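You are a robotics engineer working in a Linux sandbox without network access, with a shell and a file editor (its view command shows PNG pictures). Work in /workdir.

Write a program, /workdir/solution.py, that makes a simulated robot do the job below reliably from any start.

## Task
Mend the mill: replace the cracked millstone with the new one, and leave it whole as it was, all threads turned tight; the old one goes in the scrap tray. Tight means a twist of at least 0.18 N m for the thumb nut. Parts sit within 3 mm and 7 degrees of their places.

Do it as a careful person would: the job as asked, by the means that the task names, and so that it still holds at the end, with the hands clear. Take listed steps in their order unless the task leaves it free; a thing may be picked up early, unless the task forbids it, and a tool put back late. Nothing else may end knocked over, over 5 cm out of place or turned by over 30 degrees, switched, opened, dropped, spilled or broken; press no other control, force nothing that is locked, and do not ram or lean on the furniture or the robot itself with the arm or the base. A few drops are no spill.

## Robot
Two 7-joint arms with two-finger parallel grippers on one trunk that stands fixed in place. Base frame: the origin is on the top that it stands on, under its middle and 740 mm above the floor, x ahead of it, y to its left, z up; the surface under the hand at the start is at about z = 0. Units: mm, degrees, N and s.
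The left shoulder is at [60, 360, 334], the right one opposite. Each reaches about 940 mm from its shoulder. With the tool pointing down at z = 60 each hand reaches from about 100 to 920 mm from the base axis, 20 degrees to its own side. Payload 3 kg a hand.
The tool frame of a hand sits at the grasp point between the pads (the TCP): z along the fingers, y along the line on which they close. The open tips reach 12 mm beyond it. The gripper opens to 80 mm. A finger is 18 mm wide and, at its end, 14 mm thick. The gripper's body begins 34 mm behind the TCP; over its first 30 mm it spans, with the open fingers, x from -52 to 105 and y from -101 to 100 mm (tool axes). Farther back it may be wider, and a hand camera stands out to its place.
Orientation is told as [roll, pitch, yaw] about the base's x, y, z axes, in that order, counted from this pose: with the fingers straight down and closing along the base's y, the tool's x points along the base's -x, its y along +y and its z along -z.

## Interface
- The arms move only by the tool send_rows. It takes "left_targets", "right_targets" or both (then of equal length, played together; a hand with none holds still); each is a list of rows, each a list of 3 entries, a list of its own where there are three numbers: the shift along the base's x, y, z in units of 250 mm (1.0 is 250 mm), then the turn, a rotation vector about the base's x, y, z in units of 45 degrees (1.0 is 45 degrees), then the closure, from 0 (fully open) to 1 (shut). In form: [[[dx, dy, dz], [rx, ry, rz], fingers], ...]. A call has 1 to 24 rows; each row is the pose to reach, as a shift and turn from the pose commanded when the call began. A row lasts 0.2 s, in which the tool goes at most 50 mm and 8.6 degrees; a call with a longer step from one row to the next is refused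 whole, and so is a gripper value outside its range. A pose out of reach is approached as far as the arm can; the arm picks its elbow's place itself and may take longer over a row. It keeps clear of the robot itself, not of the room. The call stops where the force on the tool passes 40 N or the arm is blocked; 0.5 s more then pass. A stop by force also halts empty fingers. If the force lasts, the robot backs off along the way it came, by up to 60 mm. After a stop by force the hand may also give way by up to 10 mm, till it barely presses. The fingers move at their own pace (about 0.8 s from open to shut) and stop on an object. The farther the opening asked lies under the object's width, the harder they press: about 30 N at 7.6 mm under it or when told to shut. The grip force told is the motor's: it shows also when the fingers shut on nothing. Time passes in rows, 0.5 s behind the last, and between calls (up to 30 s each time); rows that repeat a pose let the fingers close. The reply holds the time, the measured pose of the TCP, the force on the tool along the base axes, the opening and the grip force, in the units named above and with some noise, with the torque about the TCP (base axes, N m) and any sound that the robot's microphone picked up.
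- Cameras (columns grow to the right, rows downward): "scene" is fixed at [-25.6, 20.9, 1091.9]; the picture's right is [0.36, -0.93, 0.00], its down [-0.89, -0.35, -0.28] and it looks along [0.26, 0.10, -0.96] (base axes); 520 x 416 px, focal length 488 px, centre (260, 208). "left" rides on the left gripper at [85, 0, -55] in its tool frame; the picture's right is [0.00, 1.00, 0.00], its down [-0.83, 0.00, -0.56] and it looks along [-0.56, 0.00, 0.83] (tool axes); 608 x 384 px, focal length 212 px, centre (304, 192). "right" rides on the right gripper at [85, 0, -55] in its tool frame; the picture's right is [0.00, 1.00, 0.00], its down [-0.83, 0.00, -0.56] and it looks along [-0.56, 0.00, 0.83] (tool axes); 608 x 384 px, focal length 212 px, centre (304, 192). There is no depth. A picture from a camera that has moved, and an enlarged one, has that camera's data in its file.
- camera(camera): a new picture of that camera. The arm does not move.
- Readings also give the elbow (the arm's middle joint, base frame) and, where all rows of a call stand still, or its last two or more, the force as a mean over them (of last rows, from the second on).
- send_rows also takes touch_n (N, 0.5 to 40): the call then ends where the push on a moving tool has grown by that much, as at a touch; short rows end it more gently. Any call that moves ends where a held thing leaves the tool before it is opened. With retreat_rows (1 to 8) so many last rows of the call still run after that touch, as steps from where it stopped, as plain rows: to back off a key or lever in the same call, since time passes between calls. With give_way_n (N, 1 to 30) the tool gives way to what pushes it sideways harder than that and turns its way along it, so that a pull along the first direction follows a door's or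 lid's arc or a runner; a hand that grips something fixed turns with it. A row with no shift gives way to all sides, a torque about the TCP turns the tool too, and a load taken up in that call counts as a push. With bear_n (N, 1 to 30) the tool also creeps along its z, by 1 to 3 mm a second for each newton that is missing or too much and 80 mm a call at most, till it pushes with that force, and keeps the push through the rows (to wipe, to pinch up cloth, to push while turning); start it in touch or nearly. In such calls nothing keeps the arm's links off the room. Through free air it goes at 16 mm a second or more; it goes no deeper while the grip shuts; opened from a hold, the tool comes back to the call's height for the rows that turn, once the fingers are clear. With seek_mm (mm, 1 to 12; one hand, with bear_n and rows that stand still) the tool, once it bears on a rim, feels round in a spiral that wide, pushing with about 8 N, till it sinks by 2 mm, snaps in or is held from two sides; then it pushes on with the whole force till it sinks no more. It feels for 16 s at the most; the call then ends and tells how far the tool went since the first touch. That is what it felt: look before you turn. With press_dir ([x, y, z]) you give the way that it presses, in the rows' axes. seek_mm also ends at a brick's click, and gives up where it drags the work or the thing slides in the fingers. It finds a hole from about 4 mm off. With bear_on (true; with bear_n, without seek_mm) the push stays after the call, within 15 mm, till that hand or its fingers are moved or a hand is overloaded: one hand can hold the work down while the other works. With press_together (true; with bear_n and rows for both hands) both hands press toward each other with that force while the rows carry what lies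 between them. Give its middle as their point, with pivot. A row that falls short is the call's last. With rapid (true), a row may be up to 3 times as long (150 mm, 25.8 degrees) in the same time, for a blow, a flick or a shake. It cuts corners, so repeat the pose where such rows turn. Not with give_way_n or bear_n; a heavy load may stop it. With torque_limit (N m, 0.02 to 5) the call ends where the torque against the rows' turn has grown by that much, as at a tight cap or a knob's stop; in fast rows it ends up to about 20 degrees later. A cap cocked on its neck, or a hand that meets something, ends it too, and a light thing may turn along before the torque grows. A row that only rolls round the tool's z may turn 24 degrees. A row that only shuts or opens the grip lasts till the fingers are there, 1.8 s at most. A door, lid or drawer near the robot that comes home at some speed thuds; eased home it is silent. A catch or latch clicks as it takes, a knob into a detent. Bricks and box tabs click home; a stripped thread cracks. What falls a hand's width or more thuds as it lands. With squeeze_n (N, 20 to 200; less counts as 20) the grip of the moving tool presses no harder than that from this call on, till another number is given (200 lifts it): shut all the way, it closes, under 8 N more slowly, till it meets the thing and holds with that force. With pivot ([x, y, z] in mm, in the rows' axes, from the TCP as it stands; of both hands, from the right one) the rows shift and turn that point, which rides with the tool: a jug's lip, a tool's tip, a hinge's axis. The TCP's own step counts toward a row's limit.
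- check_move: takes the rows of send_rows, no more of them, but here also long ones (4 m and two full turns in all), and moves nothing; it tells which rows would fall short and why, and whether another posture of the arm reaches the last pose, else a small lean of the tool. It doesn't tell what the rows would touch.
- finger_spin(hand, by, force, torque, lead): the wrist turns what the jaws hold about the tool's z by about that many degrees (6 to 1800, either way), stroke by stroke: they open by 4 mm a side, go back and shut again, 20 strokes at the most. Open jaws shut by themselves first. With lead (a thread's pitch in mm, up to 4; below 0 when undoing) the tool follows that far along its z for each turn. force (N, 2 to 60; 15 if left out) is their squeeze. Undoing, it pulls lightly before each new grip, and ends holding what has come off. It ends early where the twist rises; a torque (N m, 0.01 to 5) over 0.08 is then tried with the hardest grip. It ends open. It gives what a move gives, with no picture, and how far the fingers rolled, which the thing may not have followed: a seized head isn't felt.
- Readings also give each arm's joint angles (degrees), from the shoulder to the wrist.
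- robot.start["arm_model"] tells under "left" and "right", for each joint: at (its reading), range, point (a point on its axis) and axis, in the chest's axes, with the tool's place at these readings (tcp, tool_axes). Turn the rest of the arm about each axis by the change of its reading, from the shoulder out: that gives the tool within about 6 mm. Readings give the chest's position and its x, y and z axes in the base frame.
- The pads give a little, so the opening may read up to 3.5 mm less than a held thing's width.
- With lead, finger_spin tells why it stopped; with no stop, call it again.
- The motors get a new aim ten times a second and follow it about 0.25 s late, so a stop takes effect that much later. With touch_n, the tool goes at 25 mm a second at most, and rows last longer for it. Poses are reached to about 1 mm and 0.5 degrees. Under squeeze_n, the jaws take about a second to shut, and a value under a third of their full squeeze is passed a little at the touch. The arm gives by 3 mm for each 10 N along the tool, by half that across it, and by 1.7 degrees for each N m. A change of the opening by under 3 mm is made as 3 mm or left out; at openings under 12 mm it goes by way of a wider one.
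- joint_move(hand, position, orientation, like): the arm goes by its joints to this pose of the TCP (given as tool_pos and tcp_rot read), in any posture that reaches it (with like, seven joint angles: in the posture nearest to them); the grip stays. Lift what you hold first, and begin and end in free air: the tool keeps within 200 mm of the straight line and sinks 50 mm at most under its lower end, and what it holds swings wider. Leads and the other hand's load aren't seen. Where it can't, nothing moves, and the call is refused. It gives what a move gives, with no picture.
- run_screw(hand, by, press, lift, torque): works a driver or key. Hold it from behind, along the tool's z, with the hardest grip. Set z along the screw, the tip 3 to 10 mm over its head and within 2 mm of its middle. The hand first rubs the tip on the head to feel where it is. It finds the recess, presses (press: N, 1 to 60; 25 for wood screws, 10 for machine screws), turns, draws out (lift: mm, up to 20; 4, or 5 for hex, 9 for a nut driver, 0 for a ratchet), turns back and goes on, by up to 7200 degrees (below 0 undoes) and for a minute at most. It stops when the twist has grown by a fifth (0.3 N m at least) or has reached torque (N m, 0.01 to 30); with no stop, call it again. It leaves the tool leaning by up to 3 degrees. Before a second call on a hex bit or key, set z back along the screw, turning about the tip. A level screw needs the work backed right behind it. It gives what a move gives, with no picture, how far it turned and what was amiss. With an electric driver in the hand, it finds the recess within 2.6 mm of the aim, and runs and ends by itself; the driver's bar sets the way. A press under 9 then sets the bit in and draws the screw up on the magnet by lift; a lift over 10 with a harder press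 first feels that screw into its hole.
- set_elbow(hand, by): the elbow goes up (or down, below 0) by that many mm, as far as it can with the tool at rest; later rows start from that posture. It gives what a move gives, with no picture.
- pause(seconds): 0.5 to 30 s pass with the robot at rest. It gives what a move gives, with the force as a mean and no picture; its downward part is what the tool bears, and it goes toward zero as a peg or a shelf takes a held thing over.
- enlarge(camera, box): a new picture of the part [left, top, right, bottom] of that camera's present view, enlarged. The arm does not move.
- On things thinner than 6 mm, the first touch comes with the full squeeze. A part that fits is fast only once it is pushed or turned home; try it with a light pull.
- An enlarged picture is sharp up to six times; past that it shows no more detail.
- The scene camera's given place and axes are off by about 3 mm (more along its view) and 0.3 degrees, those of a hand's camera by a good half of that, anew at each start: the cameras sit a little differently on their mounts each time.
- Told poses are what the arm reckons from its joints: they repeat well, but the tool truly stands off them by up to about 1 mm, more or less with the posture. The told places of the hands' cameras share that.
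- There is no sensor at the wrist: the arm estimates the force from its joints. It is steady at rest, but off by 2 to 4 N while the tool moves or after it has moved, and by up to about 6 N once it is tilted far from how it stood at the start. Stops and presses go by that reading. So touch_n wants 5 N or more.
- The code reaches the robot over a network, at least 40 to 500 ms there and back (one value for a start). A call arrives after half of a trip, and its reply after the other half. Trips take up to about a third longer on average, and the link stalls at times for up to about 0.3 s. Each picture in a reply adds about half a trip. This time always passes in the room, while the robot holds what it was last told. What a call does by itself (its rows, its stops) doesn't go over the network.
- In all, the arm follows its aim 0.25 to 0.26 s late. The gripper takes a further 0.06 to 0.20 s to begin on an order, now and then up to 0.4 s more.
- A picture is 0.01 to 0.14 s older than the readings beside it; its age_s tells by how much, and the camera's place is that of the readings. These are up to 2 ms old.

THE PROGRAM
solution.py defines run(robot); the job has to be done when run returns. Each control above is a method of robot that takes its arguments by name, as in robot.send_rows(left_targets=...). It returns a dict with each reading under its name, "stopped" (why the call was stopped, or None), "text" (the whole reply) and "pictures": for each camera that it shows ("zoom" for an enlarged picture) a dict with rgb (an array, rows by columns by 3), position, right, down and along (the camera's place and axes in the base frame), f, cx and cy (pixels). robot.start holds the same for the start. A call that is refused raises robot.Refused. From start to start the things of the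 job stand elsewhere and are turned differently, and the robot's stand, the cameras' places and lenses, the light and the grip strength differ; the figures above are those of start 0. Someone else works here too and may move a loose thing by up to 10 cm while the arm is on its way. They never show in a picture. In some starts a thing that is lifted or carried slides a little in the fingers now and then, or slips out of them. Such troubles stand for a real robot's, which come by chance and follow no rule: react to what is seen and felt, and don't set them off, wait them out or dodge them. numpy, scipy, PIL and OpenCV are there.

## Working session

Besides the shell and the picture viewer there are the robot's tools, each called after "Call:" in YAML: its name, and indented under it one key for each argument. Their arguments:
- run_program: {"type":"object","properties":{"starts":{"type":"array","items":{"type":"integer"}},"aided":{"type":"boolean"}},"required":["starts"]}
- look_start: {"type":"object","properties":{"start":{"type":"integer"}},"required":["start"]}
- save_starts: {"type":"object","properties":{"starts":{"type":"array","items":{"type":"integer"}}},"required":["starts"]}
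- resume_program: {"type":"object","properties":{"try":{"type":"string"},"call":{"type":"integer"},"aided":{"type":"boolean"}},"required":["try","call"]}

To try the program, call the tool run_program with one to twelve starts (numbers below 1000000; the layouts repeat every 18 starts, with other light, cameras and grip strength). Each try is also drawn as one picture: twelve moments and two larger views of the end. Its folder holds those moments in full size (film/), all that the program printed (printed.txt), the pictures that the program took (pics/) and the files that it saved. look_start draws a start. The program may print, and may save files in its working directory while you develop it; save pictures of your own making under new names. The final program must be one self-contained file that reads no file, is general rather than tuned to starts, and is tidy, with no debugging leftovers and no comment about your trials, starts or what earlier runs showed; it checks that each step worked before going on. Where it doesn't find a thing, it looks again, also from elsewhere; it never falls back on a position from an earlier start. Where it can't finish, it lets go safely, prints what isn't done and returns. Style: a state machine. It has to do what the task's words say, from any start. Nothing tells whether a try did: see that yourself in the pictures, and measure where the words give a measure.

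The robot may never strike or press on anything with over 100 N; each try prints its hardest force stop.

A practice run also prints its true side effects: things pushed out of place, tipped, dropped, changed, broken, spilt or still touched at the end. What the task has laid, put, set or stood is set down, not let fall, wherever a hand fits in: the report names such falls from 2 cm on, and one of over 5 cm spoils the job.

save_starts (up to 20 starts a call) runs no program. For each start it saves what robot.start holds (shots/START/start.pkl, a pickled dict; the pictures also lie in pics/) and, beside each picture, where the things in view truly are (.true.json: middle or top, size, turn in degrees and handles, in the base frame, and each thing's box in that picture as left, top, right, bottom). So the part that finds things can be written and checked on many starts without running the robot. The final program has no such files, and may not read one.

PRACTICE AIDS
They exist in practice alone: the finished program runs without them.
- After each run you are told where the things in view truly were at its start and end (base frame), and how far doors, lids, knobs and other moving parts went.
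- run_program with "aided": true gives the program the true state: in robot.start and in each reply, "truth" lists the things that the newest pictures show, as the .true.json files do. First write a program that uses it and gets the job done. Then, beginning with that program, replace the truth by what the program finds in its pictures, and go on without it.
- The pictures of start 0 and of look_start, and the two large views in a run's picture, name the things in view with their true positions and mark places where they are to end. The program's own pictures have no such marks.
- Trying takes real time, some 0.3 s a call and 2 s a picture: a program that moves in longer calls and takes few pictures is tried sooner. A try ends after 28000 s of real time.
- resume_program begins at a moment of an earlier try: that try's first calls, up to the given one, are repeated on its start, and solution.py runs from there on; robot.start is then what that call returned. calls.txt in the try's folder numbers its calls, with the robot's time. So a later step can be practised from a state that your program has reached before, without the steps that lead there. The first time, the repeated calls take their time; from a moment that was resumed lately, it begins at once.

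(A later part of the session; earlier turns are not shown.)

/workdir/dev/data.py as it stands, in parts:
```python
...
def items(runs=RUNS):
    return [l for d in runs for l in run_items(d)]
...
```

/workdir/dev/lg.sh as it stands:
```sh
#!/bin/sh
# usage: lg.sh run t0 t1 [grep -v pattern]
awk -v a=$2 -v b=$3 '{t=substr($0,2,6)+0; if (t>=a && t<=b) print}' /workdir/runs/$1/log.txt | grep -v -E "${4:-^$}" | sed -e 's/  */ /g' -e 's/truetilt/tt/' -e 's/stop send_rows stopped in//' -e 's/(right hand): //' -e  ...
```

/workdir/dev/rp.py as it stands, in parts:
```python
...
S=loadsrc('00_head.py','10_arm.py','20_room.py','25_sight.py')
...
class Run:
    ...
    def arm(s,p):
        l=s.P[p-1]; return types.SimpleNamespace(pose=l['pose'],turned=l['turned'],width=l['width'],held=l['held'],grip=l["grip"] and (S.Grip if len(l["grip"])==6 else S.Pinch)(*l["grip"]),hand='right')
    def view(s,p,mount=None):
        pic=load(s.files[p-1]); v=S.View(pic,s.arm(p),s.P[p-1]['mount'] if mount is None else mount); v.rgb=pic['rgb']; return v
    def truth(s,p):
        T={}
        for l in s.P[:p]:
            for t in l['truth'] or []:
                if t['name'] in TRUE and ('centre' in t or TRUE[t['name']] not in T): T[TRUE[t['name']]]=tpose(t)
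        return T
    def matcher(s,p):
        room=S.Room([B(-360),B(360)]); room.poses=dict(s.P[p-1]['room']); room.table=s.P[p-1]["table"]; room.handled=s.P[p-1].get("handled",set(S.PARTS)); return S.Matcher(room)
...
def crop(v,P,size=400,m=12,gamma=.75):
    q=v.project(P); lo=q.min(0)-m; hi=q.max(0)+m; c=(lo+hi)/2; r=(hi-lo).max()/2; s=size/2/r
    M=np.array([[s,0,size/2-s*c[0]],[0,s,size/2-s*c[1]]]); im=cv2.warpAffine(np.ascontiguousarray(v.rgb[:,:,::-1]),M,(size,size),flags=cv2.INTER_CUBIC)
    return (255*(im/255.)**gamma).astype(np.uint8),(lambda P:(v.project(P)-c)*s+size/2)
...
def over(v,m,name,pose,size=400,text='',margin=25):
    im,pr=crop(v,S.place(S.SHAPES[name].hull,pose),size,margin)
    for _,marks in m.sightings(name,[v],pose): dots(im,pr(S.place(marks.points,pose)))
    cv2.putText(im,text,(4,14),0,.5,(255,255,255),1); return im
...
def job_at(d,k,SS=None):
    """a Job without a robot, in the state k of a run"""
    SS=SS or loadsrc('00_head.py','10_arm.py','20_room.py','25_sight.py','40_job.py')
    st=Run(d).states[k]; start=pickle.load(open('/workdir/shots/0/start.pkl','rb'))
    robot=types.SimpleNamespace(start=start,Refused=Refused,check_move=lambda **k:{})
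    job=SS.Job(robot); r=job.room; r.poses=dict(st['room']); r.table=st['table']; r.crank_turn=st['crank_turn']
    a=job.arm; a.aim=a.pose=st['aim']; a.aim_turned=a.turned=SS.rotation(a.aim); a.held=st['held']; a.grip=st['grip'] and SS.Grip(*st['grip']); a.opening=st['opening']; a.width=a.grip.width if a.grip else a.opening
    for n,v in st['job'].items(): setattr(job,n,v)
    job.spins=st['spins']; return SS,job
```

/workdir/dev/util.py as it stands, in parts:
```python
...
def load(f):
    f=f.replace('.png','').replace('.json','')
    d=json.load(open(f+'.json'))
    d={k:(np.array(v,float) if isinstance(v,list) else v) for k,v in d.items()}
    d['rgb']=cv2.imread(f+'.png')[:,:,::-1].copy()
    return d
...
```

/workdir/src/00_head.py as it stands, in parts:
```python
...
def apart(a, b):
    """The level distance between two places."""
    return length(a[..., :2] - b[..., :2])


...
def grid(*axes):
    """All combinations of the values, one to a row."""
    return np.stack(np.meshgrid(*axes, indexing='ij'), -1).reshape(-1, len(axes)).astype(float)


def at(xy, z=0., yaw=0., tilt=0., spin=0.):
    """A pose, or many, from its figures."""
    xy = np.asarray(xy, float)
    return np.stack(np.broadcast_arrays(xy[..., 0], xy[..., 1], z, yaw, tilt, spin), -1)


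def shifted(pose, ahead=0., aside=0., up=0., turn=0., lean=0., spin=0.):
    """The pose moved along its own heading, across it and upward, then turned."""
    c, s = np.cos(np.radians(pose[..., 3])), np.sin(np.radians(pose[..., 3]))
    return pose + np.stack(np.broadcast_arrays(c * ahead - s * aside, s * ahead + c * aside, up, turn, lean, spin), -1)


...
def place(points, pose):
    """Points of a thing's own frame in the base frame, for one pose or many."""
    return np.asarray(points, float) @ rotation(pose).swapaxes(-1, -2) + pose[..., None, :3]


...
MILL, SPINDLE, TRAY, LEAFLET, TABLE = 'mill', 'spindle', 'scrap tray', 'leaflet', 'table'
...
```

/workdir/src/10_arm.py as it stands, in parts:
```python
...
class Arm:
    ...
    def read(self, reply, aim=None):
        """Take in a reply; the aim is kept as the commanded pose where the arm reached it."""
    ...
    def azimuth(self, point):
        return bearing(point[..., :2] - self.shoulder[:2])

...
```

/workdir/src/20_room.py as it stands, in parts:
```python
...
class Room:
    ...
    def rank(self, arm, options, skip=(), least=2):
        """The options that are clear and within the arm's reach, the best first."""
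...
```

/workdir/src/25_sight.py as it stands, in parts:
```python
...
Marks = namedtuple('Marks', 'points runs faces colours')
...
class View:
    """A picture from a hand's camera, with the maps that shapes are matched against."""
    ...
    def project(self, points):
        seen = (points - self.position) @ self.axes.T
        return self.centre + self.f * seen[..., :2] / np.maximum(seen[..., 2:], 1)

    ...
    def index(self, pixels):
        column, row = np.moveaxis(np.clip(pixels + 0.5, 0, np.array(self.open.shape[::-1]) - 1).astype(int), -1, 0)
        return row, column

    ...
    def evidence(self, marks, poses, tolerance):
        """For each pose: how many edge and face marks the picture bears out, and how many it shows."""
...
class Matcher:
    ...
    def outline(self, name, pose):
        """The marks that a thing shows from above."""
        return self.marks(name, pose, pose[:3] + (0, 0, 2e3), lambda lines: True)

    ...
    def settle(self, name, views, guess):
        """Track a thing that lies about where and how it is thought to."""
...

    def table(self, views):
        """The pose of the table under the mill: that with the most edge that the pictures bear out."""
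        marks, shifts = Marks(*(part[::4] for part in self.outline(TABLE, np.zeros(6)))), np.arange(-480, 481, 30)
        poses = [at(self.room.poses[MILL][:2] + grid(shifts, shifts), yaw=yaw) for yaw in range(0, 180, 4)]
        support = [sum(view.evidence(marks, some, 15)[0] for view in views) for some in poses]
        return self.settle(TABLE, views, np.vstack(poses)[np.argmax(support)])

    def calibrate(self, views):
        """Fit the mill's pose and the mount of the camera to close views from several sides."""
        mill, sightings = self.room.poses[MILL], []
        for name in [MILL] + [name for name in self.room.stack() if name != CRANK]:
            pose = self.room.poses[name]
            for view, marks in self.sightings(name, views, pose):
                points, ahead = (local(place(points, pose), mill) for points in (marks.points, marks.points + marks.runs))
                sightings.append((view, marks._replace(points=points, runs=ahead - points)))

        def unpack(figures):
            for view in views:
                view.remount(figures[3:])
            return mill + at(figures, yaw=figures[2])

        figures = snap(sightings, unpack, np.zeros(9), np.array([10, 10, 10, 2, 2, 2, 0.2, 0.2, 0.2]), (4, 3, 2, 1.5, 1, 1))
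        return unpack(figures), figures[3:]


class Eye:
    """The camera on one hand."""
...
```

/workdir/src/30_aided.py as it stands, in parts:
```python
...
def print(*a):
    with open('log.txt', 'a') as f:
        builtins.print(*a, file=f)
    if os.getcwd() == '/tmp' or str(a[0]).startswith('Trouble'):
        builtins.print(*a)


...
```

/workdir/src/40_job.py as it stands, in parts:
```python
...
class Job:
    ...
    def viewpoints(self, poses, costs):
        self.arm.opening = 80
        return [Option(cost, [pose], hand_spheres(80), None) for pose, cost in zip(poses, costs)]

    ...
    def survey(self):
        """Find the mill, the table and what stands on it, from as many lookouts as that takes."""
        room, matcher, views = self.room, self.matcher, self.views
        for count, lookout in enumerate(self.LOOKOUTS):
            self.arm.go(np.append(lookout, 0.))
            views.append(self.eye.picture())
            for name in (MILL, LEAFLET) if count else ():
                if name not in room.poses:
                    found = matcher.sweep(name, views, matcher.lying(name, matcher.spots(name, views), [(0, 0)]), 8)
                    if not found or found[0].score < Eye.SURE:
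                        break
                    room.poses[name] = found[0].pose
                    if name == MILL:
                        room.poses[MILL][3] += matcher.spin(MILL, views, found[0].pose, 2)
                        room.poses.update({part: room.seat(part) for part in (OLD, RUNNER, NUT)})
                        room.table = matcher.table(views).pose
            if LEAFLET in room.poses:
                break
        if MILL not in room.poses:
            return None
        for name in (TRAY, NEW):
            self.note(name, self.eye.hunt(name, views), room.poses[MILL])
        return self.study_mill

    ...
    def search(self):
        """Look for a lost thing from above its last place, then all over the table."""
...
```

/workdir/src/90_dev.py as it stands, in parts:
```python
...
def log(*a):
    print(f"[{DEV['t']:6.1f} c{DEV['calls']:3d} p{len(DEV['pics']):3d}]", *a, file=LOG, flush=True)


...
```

```bash
cd /workdir && python - <<'E'
def sub(f,a,b):
    s=open('src/'+f).read(); assert s.count(a)==1,(f,a,s.count(a)); open('src/'+f,'w').write(s.replace(a,b))
s=open('src/25_sight.py').read()
a=s.index('    def table(self'); b=s.index('    def calibrate(')
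s=s[:a]+'''    def table(self, views):
        """The pose of the table, by its edges; it takes clear evidence to put its middle far from the mill."""
        marks, found = Marks(*(part[::4] for part in self.outline(TABLE, np.zeros(6)))), []
        for shifts in (np.arange(-60, 61, 20), np.arange(-480, 481, 30)):
            poses = [at(self.room.poses[MILL][:2] + grid(shifts, shifts), yaw=yaw) for yaw in range(0, 180, 3)]
            support = [sum(view.evidence(marks, some, 15)[0] for view in views) for some in poses]
            found.append(self.settle(TABLE, views, np.vstack(poses)[np.argmax(support)]))
        near, far = found
        return far if far.score > near.score + 0.12 else near

'''+s[b:]
open('src/25_sight.py','w').write(s)
sub('40_job.py',"found[0].score < Eye.SURE:\n                        break","found[0].score < Eye.SURE - 0.03 * (count - 1):\n                        break")
E
cat > /tmp/a.py <<'E'
import sys; sys.path.insert(0,'/workdir/dev')
from rp import *
for d in ('025_start67','024_start58','025_start59','025_start63'):
    r=Run(d); m=r.matcher(4)
    pic=load(r.files[0]); v0=S.View(pic,types.SimpleNamespace(pose=S.at((330,520),520),turned=np.eye(3),width=80,held=None,grip=None),np.zeros(6))
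    m.room.poses={k:v for k,v in m.room.poses.items() if k not in (S.LEAFLET,S.TRAY)}
    t=time.time(); print(m.table([v0,r.view(2),r.view(3)]),m.room.poses[S.MILL],time.time()-t)
E
python /tmp/a.py; sh dev/lg.sh 025_start65 100 246 | grep -v sweep | cut -c1-140
```

```text
Found(pose=array([247.8,  32.8,  -0. ,  44.6,   0. ,  -0. ]), score=np.float64(0.35494489299243714)) [ 255.5   28.4    0.  -135.     0.     0. ] 3.916195869445801
Found(pose=array([352.5,  -1.8,  -0. ,  90.1,   0. ,  -0. ]), score=np.float64(0.271428711279119)) [360.1  -1.9  -0.  -90.   -0.    0. ] 3.909299373626709
Found(pose=array([353. ,   4.5,   0. ,  89.8,  -0. ,  -0. ]), score=np.float64(0.3187871962546085)) [356.3   0.5   0.  -90.    0.    0. ] 3.875098705291748
Found(pose=array([351. ,   0.5,  -0. ,  89.9,  -0. ,  -0. ]), score=np.float64(0.3395595712250584)) [359.5   0.8   0.  -90.   -0.    0. ] 3.625792980194092
[ 113.3 c 60 p 9] comes off True 7.400000000000006
[ 113.3 c 60 p 9] LIFT nut fitting
[ 115.5 c 63 p 10] in_fingers nut 0.47 [ 0 0 17 55.2 0 30 ] -> [ 0.5 0.4 17.7 55.3 -1.2 30 ] ERR [-1 0.5 -0.1] yaw 0.2 tt 0
[ 115.5 c 63 p 10] SET_ASIDE nut fitting
[ 124.2 c 66 p 10] travel of 600 () cost 58 [400.6 -88.6 17.7 65.9 -1.2 0 ] Grip
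[ 127.2 c 68 p 10]  row 7 touch [401.3 -88.2 17 ] 29.4
[ 130.0 c 72 p 11] check nut 0.57 [400.4 -88.9 0 121.1] ERR [-1.6 0.1 0 ] yaw 0.1 tt 0
[ 130.0 c 72 p 11] APPROACH crank fitting
[ 132.7 c 74 p 11] travel of 5 (7,) cost 26 [217.7 -7.7 134.5 45.4] Grip
[ 132.7 c 75 p 12] check crank 0.53 [ 218.2 -6.6 119.1 -134.9 3 0 ] ERR [-0.4 0.9 1.1] yaw 0.1 tt 3
[ 135.8 c 77 p 12] LIFT crank fitting
[ 138.8 c 80 p 13] in_fingers crank 0.57 [ 0 0 14.5 -180 0 30 ] -> [ -0.6 -0.3 15.1 179.6 4.5 30 ] ERR [0.4 2.4 0.8] yaw 0.1 tt 4
[ 141.9 c 82 p 13] travel of 80 () cost 0 [253.8 193.6 110 45.7 42.7 0 ] Grip
[ 141.9 c 82 p 13] DROP crank tumble [254.5 194 109.4 45.6 43.2 0 ]
[ 144.3 c 84 p 13] RECOVER crank fitting
[ 146.6 c 86 p 13] SEARCH crank 
[ 149.1 c 88 p 13] travel of 198 () cost -3 [278.4 213.9 250 41 34 0 ] NoneType
[ 149.1 c 90 p 15] check crank 0.09 [212.3 -15.9 144.6 200.8 27.9 -1.6] ERR [ -69 -193.3 153.6] yaw 2.2 tt 90
[ 149.1 c 91 p 16] check crank 0.18 [276.1 191.1 0 204.6] ERR [-5.2 13.7 9 ] yaw 7.6 tt 90
[ 149.1 c 92 p 17] check crank 0.18 [199.9 160.2 0 22] ERR [-81.4 -17.2 9 ] yaw -175.0 tt 90
[ 149.1 c 93 p 18] check crank 0.39 [272.9 197.7 12.1 286.8 89.7 -87.7] ERR [-8.4 20.3 21.1] yaw 2.1 tt 90
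[ 149.1 c 94 p 19] check crank 0.25 [205.9 170.1 13.5 103.8 91.9 -80.1] ERR [-75.4 -7.4 22.5] yaw -173.3 tt 90
[ 149.1 c 95 p 20] check crank 0.22 [276.5 184.5 12.5 102.8 89.7 81.9] ERR [-4.8 7.1 21.5] yaw -12.3 tt 90
[ 149.1 c 96 p 21] check crank 0.25 [ 193 -142.9 29.2 354.5 94.2 114.7] ERR [ -88.3 -320.3 38.2] yaw -87.8 tt 90
[ 149.1 c 97 p 22] check crank 0.05 [217.9 -72.9 76.7 161 93.3 62.3] ERR [ -63.4 -250.3 85.7] yaw 26.3 tt 90
[ 149.1 c 98 p 23] check crank 0.09 [ 189 -110.1 7.9 86.2 18.7 180.4] ERR [ -92.3 -287.5 16.9] yaw 69.6 tt 90
[ 149.1 c 98 p 23] hunt crank 0.39 [272.9 197.7 12.1 286.8 89.7 -87.7] ERR [-8.4 20.3 21.1] yaw 2.1 tt 90
[ 166.8 c100 p 23] travel of 198 () cost -2 [250.1 15.7 250 35.9 34 0 ] NoneType
[ 166.8 c102 p 25] check crank -0.35 [ 89.8 -144.4 24 249.8] ERR [-191.5 -321.8 33 ] yaw 52.8 tt 90
[ 166.8 c103 p 26] check crank 0.29 [ 182.4 -185.8 52.3 342.9 86.4 -61.3] ERR [ -98.8 -363.2 61.3] yaw 84.6 tt 90
[ 166.8 c104 p 27] check crank 0.00 [ 74.6 -174.7 53.8 346.2 102.7 -60 ] ERR [-206.7 -352.1 62.8] yaw 89.3 tt 90
[ 166.8 c105 p 28] check crank 0.19 [ 187.3 -169.6 54.3 163.1 93.4 52 ] ERR [ -94 -347 63.3] yaw 18.0 tt 90
[ 166.8 c105 p 28] hunt crank 0.29 [ 182.4 -185.8 52.3 342.9 86.4 -61.3] ERR [ -98.8 -363.2 61.3] yaw 84.6 tt 90
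[ 183.0 c107 p 28] travel of 198 () cost -1 [ 88.1 156.2 250 1.3 34 0 ] NoneType
[ 183.0 c109 p 30] check crank 0.22 [223.8 -12 119.1 135.3 28.5 -0.3] ERR [ -57.5 -189.4 128.1] yaw -62.0 tt 90
[ 183.0 c110 p 31] check crank 0.51 [-107.3 -248.3 0 241.6] ERR [-388.6 -425.7 9 ] yaw 44.6 tt 90
[ 183.0 c110 p 31] hunt crank 0.51 [-107.3 -248.3 0 241.6] ERR [-388.6 -425.7 9 ] yaw 44.6 tt 90
[ 183.0 c110 p 31] APPROACH runner 
[ 190.4 c112 p 31] travel of 4 (7,) cost 27 [217.7 -7.7 134 45.4] Grip
[ 190.4 c113 p 32] check runner 0.57 [ 217.8 -7.8 80.2 -134.6 0 -0.8] ERR [-1.2 -0.8 -0.3] yaw -0.4 tt 0
[ 193.8 c115 p 32] LIFT runner fitting
[ 197.0 c118 p 33] in_fingers runner 0.57 [ 0 0 54 -180 0 14.] -> [ -0.5 0 54.7 179.7 0.1 14 ] ERR [-0.3 0.9 -1.1] yaw 0.3 tt 0
[ 201.0 c120 p 33] travel of 80 () cost 0 [182.3 170.6 110 42 57.7 0 ] Grip
[ 201.0 c120 p 33] DROP runner tumble [182.2 171.3 110.5 42 57.7 0 ]
[ 203.2 c122 p 33] RECOVER runner fitting
[ 205.4 c124 p 33] SEARCH runner 
[ 208.3 c126 p 33] travel of 198 () cost -2 [185.6 153.9 250 20 34 0 ] NoneType
[ 208.3 c128 p 35] check runner 0.67 [ 34.5 224.9 0 0 0 11 ] ERR [-2.5 -2.1 -0.5] yaw 2.0 tt 0
[ 208.3 c128 p 35] hunt runner 0.67 [ 34.5 224.9 0 0 0 11 ] ERR [-2.5 -2.1 -0.5] yaw 2.0 tt 0
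[ 208.3 c128 p 35] APPROACH cracked 
[ 211.8 c130 p 35] travel of 36 (7,) cost 48 [220.3 -6.7 80.5 20 45 0 ] Grip
[ 211.8 c131 p 36] check cracked 0.67 [ 217.6 -7.3 62.6 -135 0 0.5] ERR [-1.4 -0.3 -1.4] yaw 0.5 tt 0
[ 215.2 c133 p 36] LIFT cracked fitting
[ 219.8 c136 p 37] in_fingers cracked 0.68 [ 2.8 0 16.5 -154.8 45 58 ] -> [ 2.8 0 18.4 -154.1 44.9 58 ] ERR [-1.3 -0.1 -2.1] yaw 0.9 tt 0
[ 223.4 c138 p 37] travel of 80 () cost 0 [282.1 152 110 15.4 -20 0 ] Grip
[ 223.4 c138 p 37] DROP cracked tumble [281.4 152.4 109.7 15.6 -19.6 0 ]
[ 225.8 c140 p 37] RECOVER cracked fitting
[ 228.0 c142 p 37] SEARCH cracked 
[ 231.3 c144 p 37] travel of 198 () cost -2 [336.5 160 250 5.4 34 0 ] NoneType
[ 231.3 c146 p 39] check cracked 0.51 [316.1 162.1 0 0 0 -47.9] ERR [-1.9 -0.9 0 ] yaw 0.1 tt 0
[ 231.3 c146 p 39] hunt cracked 0.51 [316.1 162.1 0 0 0 -47.9] ERR [-1.9 -0.9 0 ] yaw 0.1 tt 0
[ 231.3 c146 p 39] APPROACH cracked 
[ 235.5 c148 p 39] travel of 432 (7,) cost 1 [316.5 162.2 17.7 10 5 0 ] Grip
[ 235.5 c149 p 40] check cracked 0.62 [316.2 162.6 0 0 0 -45.5] ERR [-1.8 -0.4 0 ] yaw 2.5 tt 0
[ 238.7 c152 p 41] check cracked 0.48 [315.4 162.8 0 0 0 -44.7] ERR [-2.6 -0.2 0 ] yaw 3.3 tt 0
[ 238.7 c152 p 41] LIFT cracked 
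[ 242.8 c155 p 42] in_fingers cracked 0.56 [ 0.3 0 17.7 -55.5 5 58 ] -> [ -1.3 -0.1 19.8 -56.6 5 58 ] ERR [-0.5 0 -2 ] yaw 1.5 tt 0
[ 242.8 c155 p 42] SCRAP cracked 
[ 242.8 c155 p 42] travel of 480 () None
[ 242.8 c155 p 42] TROUBLE there is no clear way to the next step
[ 242.8 c155 p 42] RECOVER cracked 
[ 244.7 c156 p 42] SCRAP cracked 
[ 244.7 c156 p 42] travel of 480 () None
[ 244.7 c156 p 42] TROUBLE there is no clear way to the next step
[ 244.7 c156 p 42] RECOVER cracked 
```

```bash
cd /workdir && cat > /tmp/a.py <<'E'
import sys; sys.path.insert(0,'/workdir/dev')
from rp import *
r=Run('025_start65'); ims=[]
for p,pose in ((18,[272.9,197.7,12.1,286.8,89.7,-87.7]),(31,[-107.3,-248.3,0,241.6,0,0])):
    m=r.matcher(p); v=r.view(p); pose=np.array(pose); print(m.settle(S.CRANK,[v],pose))
    ims+=[over(v,m,S.CRANK,pose,560)]
ims.append(cv2.resize(cv2.imread(r.files[28]),(608,384))); ims[-1]=np.vstack([ims[-1],np.zeros((176,608,3),np.uint8)])
cv2.imwrite('/workdir/m.png',np.hstack(ims))
E
python /tmp/a.py
```

```text
Found(pose=array([272.9, 197.7,  11.6, 286.7,  89.7, -88.1]), score=np.float64(0.3979156314098927))
Found(pose=array([-111.5, -255.5,    0. ,  241.7,    0. ,    0. ]), score=np.float64(0.44512879941796724))
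```

View /workdir/m.png

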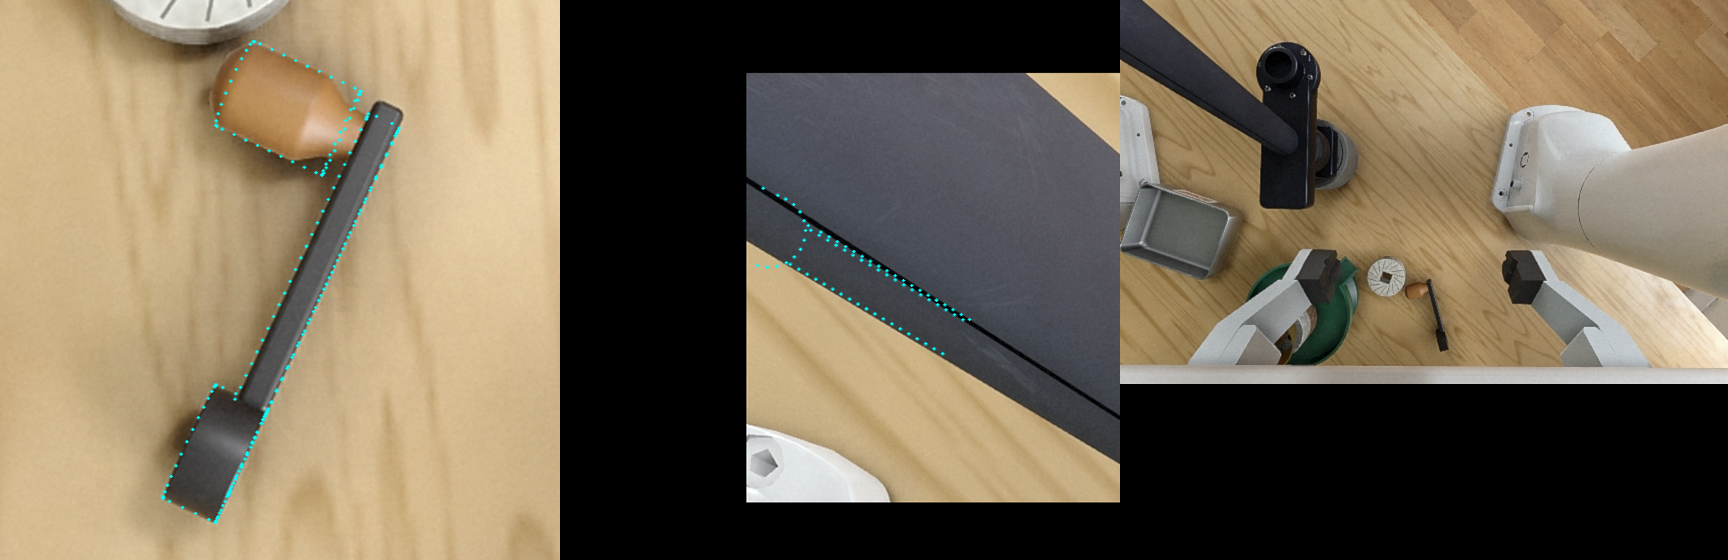

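```bash
cd /workdir && sh dev/lg.sh 025_start44 100 240 | grep -E "DROP|hunt|sweep" | head -12 | cut -c1-140; sh dev/lg.sh 025_start61 100 560 | grep -E "DROP nut|hunt nut|TROUBLE|APPROACH nut|LIFT nut" | head -12| cut -c1-140;  sh dev/lg.sh 025_start69 100 560 | grep -E "DROP nut|hunt nut|APPROACH nut|LIFT nut" | head -8| cut -c1-140; cat > /tmp/a.py <<'E'
import sys; sys.path.insert(0,'/workdir/dev')
from rp import *
ims=[]
r=Run('025_start44')
for p in [i+1 for i,l in enumerate(r.P) if l['kind']=='camera'][3:9]:
    v=r.view(p); im=np.ascontiguousarray(v.rgb[...,::-1]); q=v.project(np.array([571,204,15.])); cv2.circle(im,tuple(int(x) for x in np.clip(q,-999,999)),18,(255,0,255),1); cv2.putText(im,str(p),(5,20),0,.7,(0,0,255),2); ims.append(im)
cv2.imwrite('/workdir/m.png',np.vstack([np.hstack(ims[:3]),np.hstack(ims[3:6])]))
E
python /tmp/a.py
```

```text
[ 122.2 c 67 p 10] DROP nut tumble [478.1 153.7 110.5 147.8 45.1 0 ]
[ 129.6 c 74 p 11] sweep nut [0.0, 0.0, 0.0, 0.0, 0.0] [258.9 197.9 133 0] ERR [-312.1 -6.1 129 ] yaw 0.0 tt 90
[ 129.6 c 74 p 11] sweep nut [0.38, 0.38, 0.38, 0.06, 0.0] [570.2 204.8 0 0] ERR [-0.8 0.8 -4 ] yaw -0.0 tt 90
[ 129.6 c 77 p 14] sweep nut [0.38, 0.36, 0.35, 0.33, 0.2] [573.1 204.8 22.2 -8.2 182.9 0 ] ERR [ 2.1 0.8 18.2] yaw -0.2 tt 90
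[ 129.6 c 80 p 17] sweep nut [0.25, 0.24, 0.23, 0.21, 0.1] [320.5 -96.8 16.7 193.3 52.7 0 ] ERR [-250.5 -300.8 12.7] yaw 0.3 tt 90
[ 129.6 c 83 p 20] hunt nut 0.15 [573.9 205.8 21.9 -5.2 185.3 0 ] ERR [ 2.9 1.8 17.9] yaw -0.2 tt 90
[ 145.5 c 89 p 21] sweep nut [0.14, 0.12, 0.12, 0.12, 0.12] [260.8 200 153 0] ERR [-310.2 -4 149 ] yaw -0.0 tt 90
[ 145.5 c 89 p 21] sweep nut [0.14, 0.1, 0.1, 0.0, 0.0] [183.6 201.6 56.9 0] ERR [-387.4 -2.4 52.9] yaw 0.0 tt 90
[ 145.5 c 89 p 21] sweep nut [0.0, 0.0, 0.0, 0.0, 0.0] [441 540.6 9.7 240 65 0 ] ERR [-130 336.6 5.7] yaw 0.0 tt 90
[ 145.5 c 89 p 21] sweep nut [0.24, 0.21, 0.21, 0.2, 0.2] [384.9 -26.9 34.4 13.7 76.6 0 ] ERR [-186.1 -230.9 30.4] yaw -0.3 tt 90
[ 145.5 c 92 p 24] hunt nut 0.00 [385 -26.9 36.8 13.7 76.2 0 ] ERR [-186 -230.9 32.8] yaw -0.3 tt 90
[ 159.6 c 95 p 25] sweep nut [0.0, 0.0, 0.0, 0.0, 0.0] [258.9 197.9 133 0] ERR [-312.1 -6.1 129 ] yaw 0.0 tt 90
[ 132.7 c 64 p 9] LIFT nut fitting
[ 139.8 c 69 p 10] DROP nut tumble [458.3 -67.6 111.1 178.8 40.7 0 ]
[ 149.5 c 84 p 18] hunt nut 0.29 [732.9 -13.4 22.5 4.2 174.9 0 ] ERR [-0.1 2.6 19.5] yaw 0.2 tt 95
[ 169.1 c 95 p 27] hunt nut 0.25 [295.9 401.7 13.5 185.2 93.1 0 ] ERR [-437.1 417.7 10.5] yaw 0.2 tt 95
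[ 190.4 c105 p 35] hunt nut 0.34 [523.1 517 10 161.2 61 0 ] ERR [-209.9 533 7 ] yaw 0.2 tt 95
[ 208.8 c111 p 39] hunt nut 0.54 [727.3 -32 20 76.7 96.8 0 ] ERR [ -5.7 -16 17 ] yaw -0.3 tt 95
[ 475.6 c281 p 90] APPROACH nut fitting
[ 475.6 c281 p 90] TROUBLE the fingers cannot get at the nut
[ 485.9 c295 p 98] hunt nut 0.25 [329.7 -36.3 10.1 242.4 71.5 0 ] ERR [-403.3 -20.3 7.1] yaw 0.4 tt 95
[ 501.5 c308 p108] hunt nut 0.25 [315 -95.5 12.2 127 22 0 ] ERR [-418 -79.5 9.2] yaw -0.0 tt 95
[ 522.5 c317 p115] hunt nut 0.29 [211.5 -37.7 10.4 183.3 44.3 0 ] ERR [-521.5 -21.7 7.4] yaw 0.3 tt 95
[ 540.4 c324 p120] hunt nut 0.53 [727.4 -31.6 20 77.1 96.7 0 ] ERR [ -5.6 -15.6 17 ] yaw 0.1 tt 95
[ 118.2 c 62 p 11] LIFT nut fitting
[ 124.8 c 67 p 12] DROP nut tumble [498.8 115.7 110.7 162.6 43.6 0 ]
[ 132.4 c 80 p 19] hunt nut 0.39 [733.3 148.3 15.9 95.8 82.5 0 ] ERR [-1.7 -8.7 13.9] yaw -0.2 tt 90
[ 146.9 c 91 p 28] hunt nut 0.32 [ 77.7 7.8 14 117.6 93.2 0 ] ERR [-657.3 -149.2 12 ] yaw -0.4 tt 90
[ 166.4 c100 p 35] hunt nut 0.21 [745.3 162.3 6.4 184.9 51.2 0 ] ERR [10.3 5.3 4.4] yaw -0.1 tt 90
[ 180.6 c108 p 41] hunt nut 0.49 [731.4 142 17.1 90.3 91.7 0 ] ERR [ -3.6 -15 15.1] yaw 0.3 tt 90
[ 523.6 c351 p112] APPROACH nut fitting
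[ 530.5 c362 p119] hunt nut 0.22 [733 157.5 24.9 17.9 170.6 0 ] ERR [-2 0.5 22.9] yaw -0.1 tt 90
```

View /workdir/m.png

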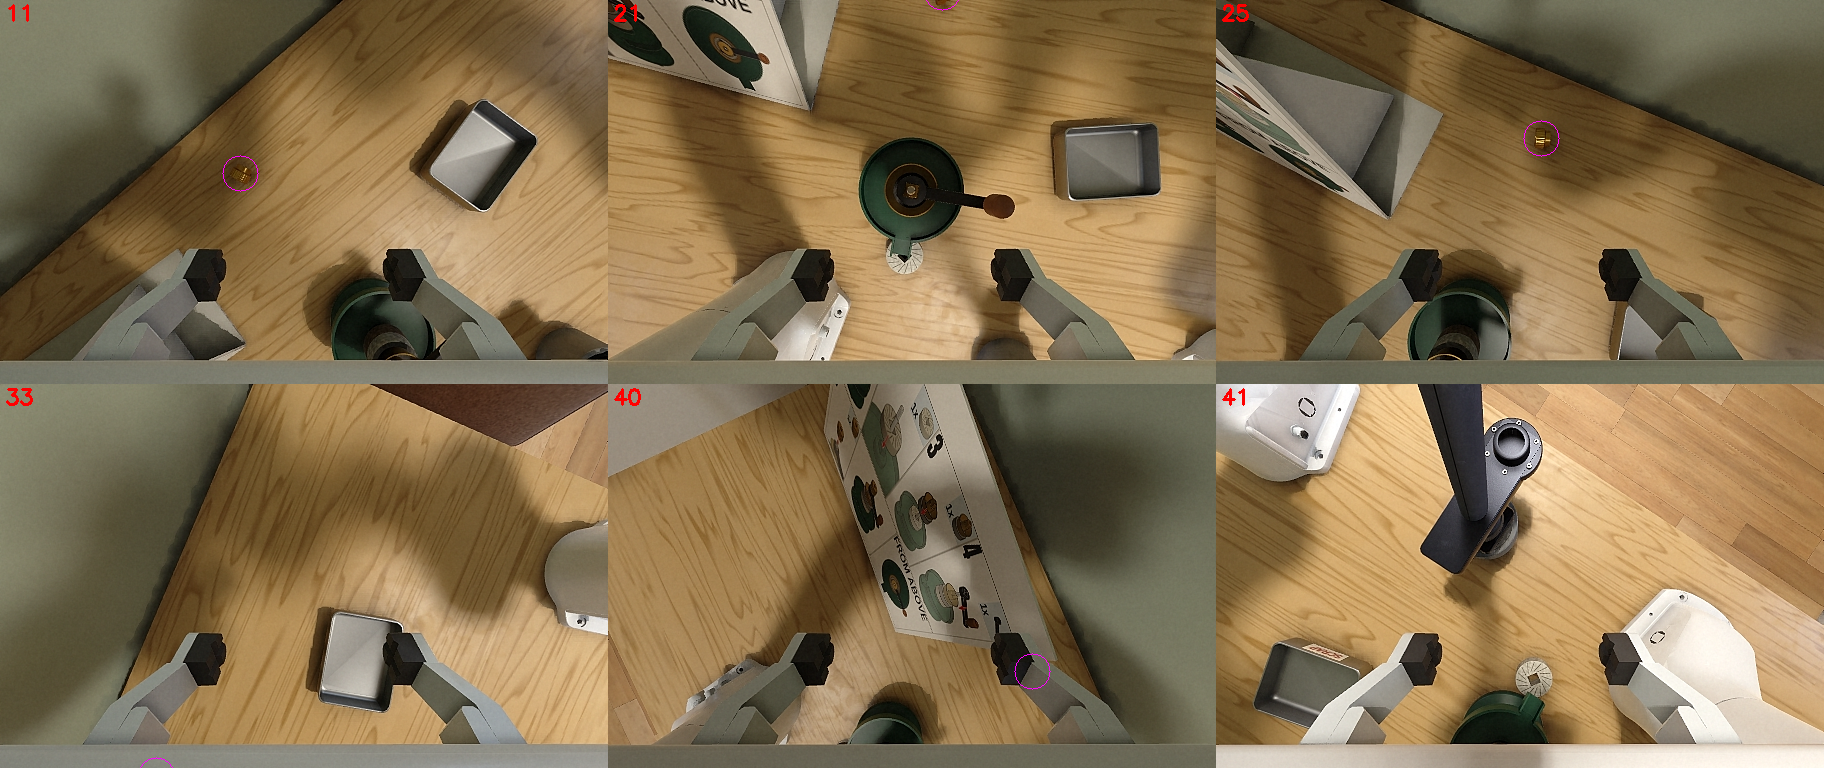

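```bash
cd /workdir && sh dev/lg.sh 025_start68 100 800 | grep -E "DROP|hunt crank|TROUBLE|LIFT crank|SET_ASIDE crank|in_fingers crank|Pinch|SLIDE" | head -24 | cut -c1-140; echo;  sh dev/lg.sh 025_start62 100 172 | grep -E "DROP|hunt|TROUBLE|travel" | tail -12| cut -c1-140; echo; grep -n -B6 "passed its limit\|blocked" runs/025_start64/log.txt | sed -e 's/  */ /g' | grep -v sweep | head -20 | cut -c1-200
```

```text
[ 150.3 c 75 p 12] LIFT crank fitting
[ 154.3 c 78 p 13] in_fingers crank 0.61 [ 0 0 14.5 -180 0 30 ] -> [ -0.1 0.5 14.9 179.4 4.4 30 ] ERR [0.6 2.5 1.1] yaw -0.5 tt 4
[ 158.1 c 80 p 13] DROP crank tumble [195.6 -8.5 110.6 96 42.6 0 ]
[ 166.8 c 90 p 17] hunt crank 0.35 [209.7 -2.6 52.4 119 88.9 60 ] ERR [56.8 40.3 60.4] yaw 149.9 tt 140
[ 183.6 c 96 p 21] hunt crank 0.32 [210.4 15.8 54 293.3 70.2 -56.3] ERR [57.5 58.7 62 ] yaw -152.0 tt 140
[ 204.4 c108 p 29] hunt crank 0.40 [ -68.2 -245.7 0 248.1] ERR [-221.1 -202.8 8 ] yaw -140.9 tt 140
[ 224.5 c118 p 37] hunt crank 0.38 [-98.6 334 13.1 22 78.3 -89.1] ERR [-251.5 376.9 21.1] yaw -96.1 tt 140
[ 245.8 c130 p 47] hunt crank 0.38 [219.5 13.2 52.1 298.9 92 -58.9] ERR [66.6 56.1 60.1] yaw -149.0 tt 140
[ 266.7 c140 p 55] hunt crank 0.33 [ 686.5 -109.7 14 181.1 119.8 -92.8] ERR [533.6 -66.8 22 ] yaw 59.4 tt 140
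[ 282.8 c149 p 62] hunt crank 0.15 [685.3 -11.5 0 89.9] ERR [532.4 31.5 8 ] yaw 60.9 tt 140
[ 317.8 c161 p 64] DROP runner tumble [427.8 33.8 110.2 188.5 64.7 0 ]
[ 346.8 c180 p 68] DROP cracked tumble [387.9 32.3 110.2 186.9 -20.1 0 ]
[ 371.9 c198 p 78] travel of 480 (7,) cost 142 [351.5 29.7 31.1 180] Pinch
[ 384.9 c206 p 80] travel of 600 () cost 74 [ 425.2 -119.7 33.7 223] Pinch
[ 500.2 c270 p 99] TROUBLE the fingers cannot get at the crank
[ 515.4 c281 p106] hunt crank 0.36 [143.3 -36.8 0.2 203.1 7.9 185.1] ERR [-1.4 3.7 10.2] yaw 3.2 tt 156
[ 535.2 c288 p111] hunt crank 0.38 [144.6 -39.2 4.3 176.8 26.2 205.5] ERR [-0.1 1.2 14.3] yaw -2.7 tt 156
[ 555.2 c298 p119] hunt crank 0.37 [-100.1 340.7 13.8 21.8 78.6 -90.1] ERR [-244.8 381.2 23.8] yaw -93.3 tt 156
[ 576.9 c303 p122] hunt crank 0.42 [-107.6 -342.5 0 65.4] ERR [-252.3 -302 10 ] yaw 40.4 tt 156
[ 576.9 c303 p122] TROUBLE the fingers cannot get at the crank
[ 596.2 c318 p132] hunt crank 0.30 [-134.5 286.7 13 25 79.1 75.7] ERR [-279.2 327.2 23 ] yaw 75.7 tt 156
[ 623.3 c329 p141] hunt crank 0.40 [144.2 -39.5 3.8 175.2 26.2 206.9] ERR [-0.5 1 13.8] yaw -2.9 tt 156
[ 647.8 c339 p149] hunt crank 0.34 [-99.3 341.8 13.9 21.6 78.4 -90.7] ERR [-244 382.3 23.9] yaw -94.1 tt 156
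[ 673.3 c353 p159] hunt crank 0.28 [239.4 69.2 56.4 251 89.5 60 ] ERR [ 94.7 109.7 66.4] yaw -74.0 tt 156

[ 153.8 c 94 p 21] travel of 126 (7,) None
[ 161.5 c 96 p 21] travel of 224 (7,) cost 170 [307.6 193.6 84.8 0 40 0 ] Pinch
[ 171.2 c103 p 23] travel of 8 (7,) None
[ 171.2 c103 p 23] travel of 48 (7,) None
[ 171.2 c103 p 23] travel of 64 (7,) None
[ 171.2 c103 p 23] travel of 8 (2,) None
[ 171.2 c103 p 23] travel of 48 (2,) None
[ 171.2 c103 p 23] travel of 64 (2,) None
[ 171.2 c103 p 23] travel of 8 (-1,) None
[ 171.2 c103 p 23] travel of 48 (-1,) None
[ 171.2 c103 p 23] travel of 64 (-1,) None
[ 171.2 c103 p 23] TROUBLE the fingers cannot get at the nut

1186-[1267.7 c1051 p643] check thumb nut 0.17 [419.6 63.4 13.9 238.2 83.1 0. ] ERR [16.6 80.4 9.9] yaw 0.2 truetilt 90 0.2s
1188-[1267.7 c1052 p644] check thumb nut 0.36 [428.2 48. 21.9 201.6 118.1 0. ] ERR [25.2 65. 17.9] yaw -0.4 truetilt 90 0.2s
1189-[1267.7 c1053 p645] check thumb nut 0.22 [301.7 158.4 65.5 149.6 39.7 -0. ] ERR [-101.3 175.4 61.5] yaw -0.4 truetilt 90 0.2s
1190-[1267.7 c1054 p646] check thumb nut 0.10 [392.9 89.4 69.3 211.2 111.1 -0. ] ERR [-10.1 106.4 65.3] yaw 0.2 truetilt 90 0.2s
1191-[1267.7 c1054 p646] hunt thumb nut 0.36 [428.2 48. 21.9 201.6 118.1 0. ] ERR [25.2 65. 17.9] yaw -0.4 truetilt 90 9.3s
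1192:[1283.0 c1056 p646] stop send_rows stopped in row 12 (right hand): the arm was blocked; the commanded pose is now the measured one [ 234. -129.3 348.3] 79.9
1193:[1283.0 c1056 p646] TROUBLE the right hand did not get through: stopped in row 12 (right hand): the arm was blocked; the commanded pose is now the measured one
--
1250-[1335.4 c1104 p683] check thumb nut 0.14 [406.4 87.2 13.6 238.1 87.4 0. ] ERR [ 3.4 104.2 9.6] yaw 0.1 truetilt 90 0.2s
1252-[1335.4 c1105 p684] check thumb nut 0.22 [410.5 38.1 9.9 43.3 83.6 -0. ] ERR [ 7.5 55.1 5.9] yaw 0.3 truetilt 90 0.2s
1253-[1335.4 c1106 p685] check thumb nut 0.30 [426.8 52.4 21.1 205.2 115.6 -0. ] ERR [23.8 69.4 17.1] yaw 0.2 truetilt 90 0.2s
1254-[1335.4 c1107 p686] check thumb nut 0.21 [315.4 23.2 65.6 311.8 44.6 0. ] ERR [-87.6 40.2 61.6] yaw -0.2 truetilt 90 0.2s
1255-[1335.4 c1107 p686] hunt thumb nut 0.30 [379.4 116.6 62.6 237.9 87. -0. ] ERR [-23.6 133.6 58.6] yaw -0.1 truetilt 90 10.4s
1256:[1351.6 c1109 p686] stop send_rows stopped in row 12 (right hand): the arm was blocked (forearm on something outside); the commanded pose is now [227.3 -92.6 344.1] 79.9
1257:[1351.6 c1109 p686] TROUBLE the right hand did not get through: stopped in row 12 (right hand): the arm was blocked (forearm on something outside); the commanded pose is now the measured one
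--
1309-[1403.2 c1152 p718] check thumb nut 0.24 [420.3 92.1 13.7 238.2 87.5 0. ] ERR [ 17.3 109.1 9.7] yaw 0.2 truetilt 90 0.2s
1310-[1403.2 c1153 p719] check thumb nut 0.22 [406.9 65.1 13.1 57.9 92.9 -0. ] ERR [ 3.9 82.1 9.1] yaw -0.1 truetilt 90 0.2s
1312-[1403.2 c1154 p720] check thumb nut 0.27 [373.1 -0.8 9.7 311.5 43.8 -0. ] ERR [-29.9 16.2 5.7] yaw 0.5 truetilt 90 0.2s
1313-[1403.2 c1155 p721] check thumb nut 0.20 [320.2 27.8 65.4 311.7 44.6 0. ] ERR [-82.8 44.8 61.4] yaw -0.3 truetilt 90 0.2s
```

```bash
cd /workdir && sed -n '1150,1300p' runs/025_start64/log.txt | grep -E "travel|stop |SEARCH|RECOV" | sed -e 's/  */ /g' | cut -c1-150 | head -14; grep -m1 table runs/025_start64/log.txt; grep -c "arm was blocked" runs/02[145]_*/log.txt | grep -v ":0"; cat > /tmp/a.py <<'E'
import sys; sys.path.insert(0,'/workdir/dev')
from rp import *
r=Run('025_start68'); T=r.truth(17); ims=[]
for p in (14,107):
    v=r.view(p if r.P[p-1]['kind']=='camera' else max(i+1 for i in range(p) if r.P[i]['kind']=='camera'))
    ims.append(crop(v,np.array([[90,-90,0],[230,50,30],[90,50,0],[230,-90,0.]]),500)[0])
f=sorted(glob.glob('/workdir/runs/025_start64/film/*')); print([os.path.basename(x) for x in f])
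ims.append(cv2.resize(cv2.imread(f[-1]),(660,500)))
cv2.imwrite('/workdir/m.png',np.hstack(ims))
E
python /tmp/a.py
```

```text
[1251.6 c1033 p627] travel of 198 () cost 1 [501.5 -26.4 250. 65. 34. 0. ] NoneType 0.2s
[1267.7 c1044 p636] travel of 198 () cost -1 [196.5 276.8 250. 21. 34. 0. ] NoneType 0.1s
[1283.0 c1056 p646] stop send_rows stopped in row 12 (right hand): the arm was blocked; the commanded pose is now the measured one [ 234. -129.3 348.3
[1283.0 c1056 p646] RECOVER thumb nut 
[1285.0 c1058 p646] SEARCH thumb nut 
[1288.1 c1060 p646] travel of 198 () cost -3 [420.7 2.2 250. 17.4 34. 0. ] NoneType 0.2s
[1303.0 c1072 p656] travel of 198 () cost -2 [360.4 118.8 250. 29.9 34. 0. ] NoneType 0.2s
[1319.1 c1085 p667] travel of 198 () cost -1 [501.5 -26.4 250. 65. 34. 0. ] NoneType 0.2s
[1335.4 c1097 p676] travel of 198 () cost -1 [196.5 276.8 250. 21. 34. 0. ] NoneType 0.1s
[1351.6 c1109 p686] stop send_rows stopped in row 12 (right hand): the arm was blocked (forearm on something outside); the commanded pose is now [227.
[1351.6 c1109 p686] RECOVER thumb nut 
[1353.6 c1111 p686] SEARCH thumb nut 
[1356.0 c1113 p686] travel of 198 () cost -2 [409.6 19.7 250. 47.4 34. 0. ] NoneType 0.2s
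[1370.5 c1124 p695] travel of 198 () cost -2 [345.8 133.5 250. 59.9 34. 0. ] NoneType 0.2s
[  12.1 c  9 p  3]    table 0.40 [321.9  99.9  -0.   45.    0.    0. ] 2.7s
runs/025_start64/log.txt:12
['00_0s.png', '01_54s.png', '02_108s.png', '03_152s.png', '04_243s.png', '05_370s.png', '06_568s.png', '07_747s.png', '08_923s.png', '09_1079s.png', '10_1330s.png', '11_1621s.png']
```

View /workdir/m.png

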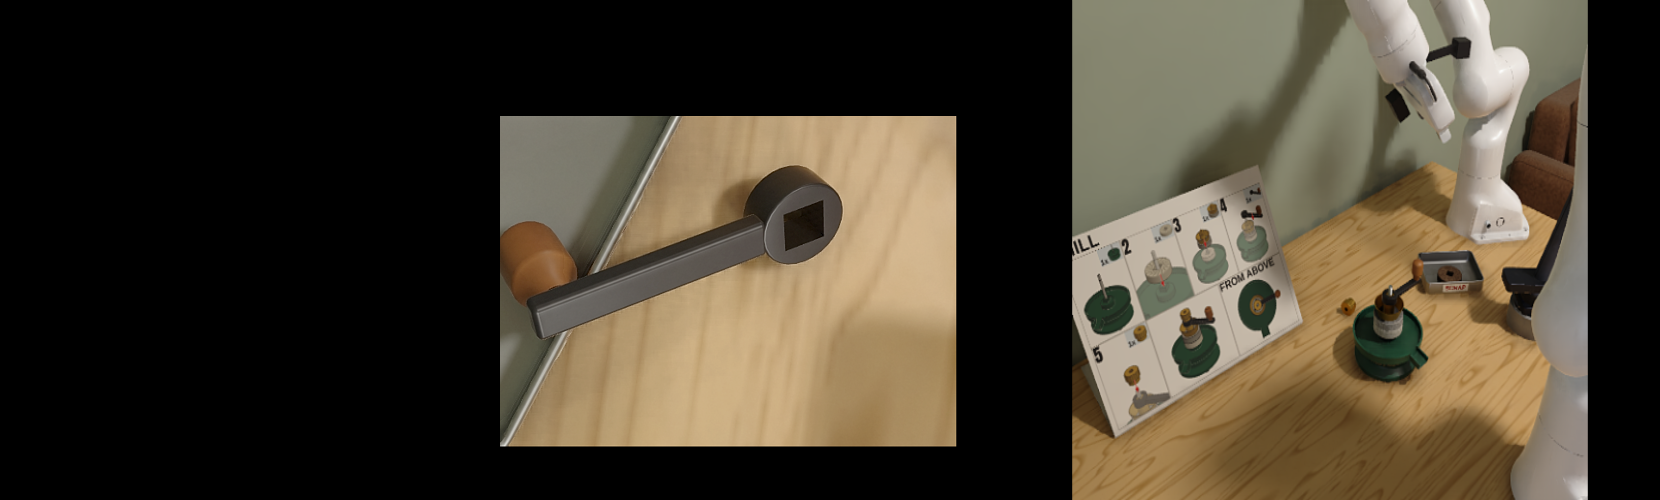

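```bash
cd /workdir && cat > /tmp/a.py <<'E'
import sys; sys.path.insert(0,'/workdir/dev')
from rp import *
r=Run('025_start64'); k=[i for i,s in enumerate(r.states) if s['state']=='recover' and s['call']==1056][0]
S,job=job_at('025_start64',k); room=job.room; arm=job.arm
arm.aim=arm.pose=np.array([196.5,276.8,250,21,34,0]); 
for target in S.place(S.grid((0,-380,380),(-230,230),[0]),room.table):
    choices = S.grid((0, 120, 240), (250, 330, 400), range(-120, 181, 30), (34, 15))
    nearer, height, turn, tilt = choices.T
    spots = S.shifted(S.at(target, yaw=arm.azimuth(target)), -nearer)
    poses = S.shifted(S.at(spots, height, spots[:, 3] + turn, tilt), 40 - height * np.tan(np.radians(34 - tilt)))
    o=room.rank(arm,job.viewpoints(poses, nearer / 4 + height / 8 - tilt))
    if o: print(target,o[0].poses[0],arm.azimuth(o[0].poses[0]),S.apart(o[0].poses[0],arm.shoulder))
E
python /tmp/a.py; grep -A12 "c1044" runs/025_start64/log.txt | head -0; sed -n '1056,1057p' runs/025_start64/calls.txt; python - <<'E'
import json,glob
f=sorted(glob.glob('/workdir/runs/025_start64/pics/*.json'))[5]; print(open(f).read()[:400])
E
```

```text
[484.6 -62.6  -0. ] [501.5 -26.4 250.   65.   34.    0. ] 37.0859457382188 553.2754904471922
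[159.2 262.5  -0. ] [196.5 276.8 250.   21.   34.    0. ] 77.90788892592946 651.2794446863329
[ 216.  -331.4    0. ] [ 255.3 -324.2  400.    10.4   34.     0. ] 10.388046192418116 198.4676246591875
[-109.4   -6.3    0. ] [-145.5  -23.6  250.   205.6   34.     0. ] 121.42884956400351 394.2788753646688
[753.2 206.2  -0. ] [713.7 199.8 250.  189.2  34.    0. ] 40.57757470816954 860.5224642389738
[427.8 531.3  -0. ] [406.4 388.7 250.  -52.4  34.    0. ] 65.17668782052868 824.9088787802071
1056 1283.0 s send_rows
1057 1283.8 s send_rows
{"position": [330.8, 60.0, 523.2], "right": [-0.0026, 1.0, -0.0004], "down": [1.0, 0.0026, 0.0057], "along": [0.0057, -0.0004, -1.0], "f": 211.9, "cx": 304.0, "cy": 192.0, "age_s": 0.109}
```

```bash
cd /workdir && cat > dev/slips.py <<'E'
import sys,re,glob
for d in sys.argv[1:]:
    L=open(d+'/log.txt').read().split('\n')
    for i,l in enumerate(L):
        if 'left the tool' in l and 'stop' in l:
            pos=re.findall(r'\[([^\]]*)\]',l)[-1].split(); nm=re.search(r'the (.*) slipped',L[i+1])
            if not nm: continue
            h=next((x for x in L[i:] if 'hunt '+nm[1] in x),''); g=re.search(r'hunt \D*(\S+) \[(.*?)\] ERR \[(.*?)\].*truetilt (\S+)',h)
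            if g:
                p=[float(a)-float(b) for a,b in zip(g[2].split(),g[3].split())]
                print(d[5:],nm[1][:6],'z',pos[2],'moved %.0f'%((p[0]-float(pos[0]))**2+(p[1]-float(pos[1]))**2)**.5,'z %.0f'%p[2],'tilt',g[4],'score',g[1])
E
python dev/slips.py runs/024_* runs/025_*
```

```text
024_start38 runner z 241. moved 76 z 2 tilt 90 score 0.18
024_start38 cracke z 119. moved 3 z 64 tilt 0 score 0.69
024_start38 runner z 240. moved 17 z 0 tilt 0 score 0.69
024_start48 cracke z 142. moved 3 z 64 tilt 0 score 0.62
024_start48 runner z 97.9 moved 1 z 0 tilt 0 score 0.66
024_start48 runner z 239.3 moved 63 z 0 tilt 0 score 0.71
024_start48 runner z 200.3 moved 1 z 0 tilt 0 score 0.65
024_start54 runner z 100.8 moved 1 z 0 tilt 0 score 0.65
024_start55 new mi z 68.2 moved 2 z 0 tilt 0 score 0.67
025_start64 runner z 103.1 moved 5 z 0 tilt 0 score 0.65
025_start64 crank z 86. moved 2 z 17 tilt 15 score 0.52
025_start64 crank z 72.1 moved 12 z 0 tilt 0 score 0.62
025_start66 new mi z 146.5 moved 6 z 58 tilt 18 score 0.43
025_start66 crank z 75.2 moved 3 z 0 tilt 0 score 0.60
025_start69 runner z 197.7 moved 0 z 80 tilt 0 score 0.60
025_start69 new mi z 80.6 moved 2 z 0 tilt 0 score 0.61
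025_start69 runner z 120.3 moved 1 z 0 tilt 0 score 0.65
```

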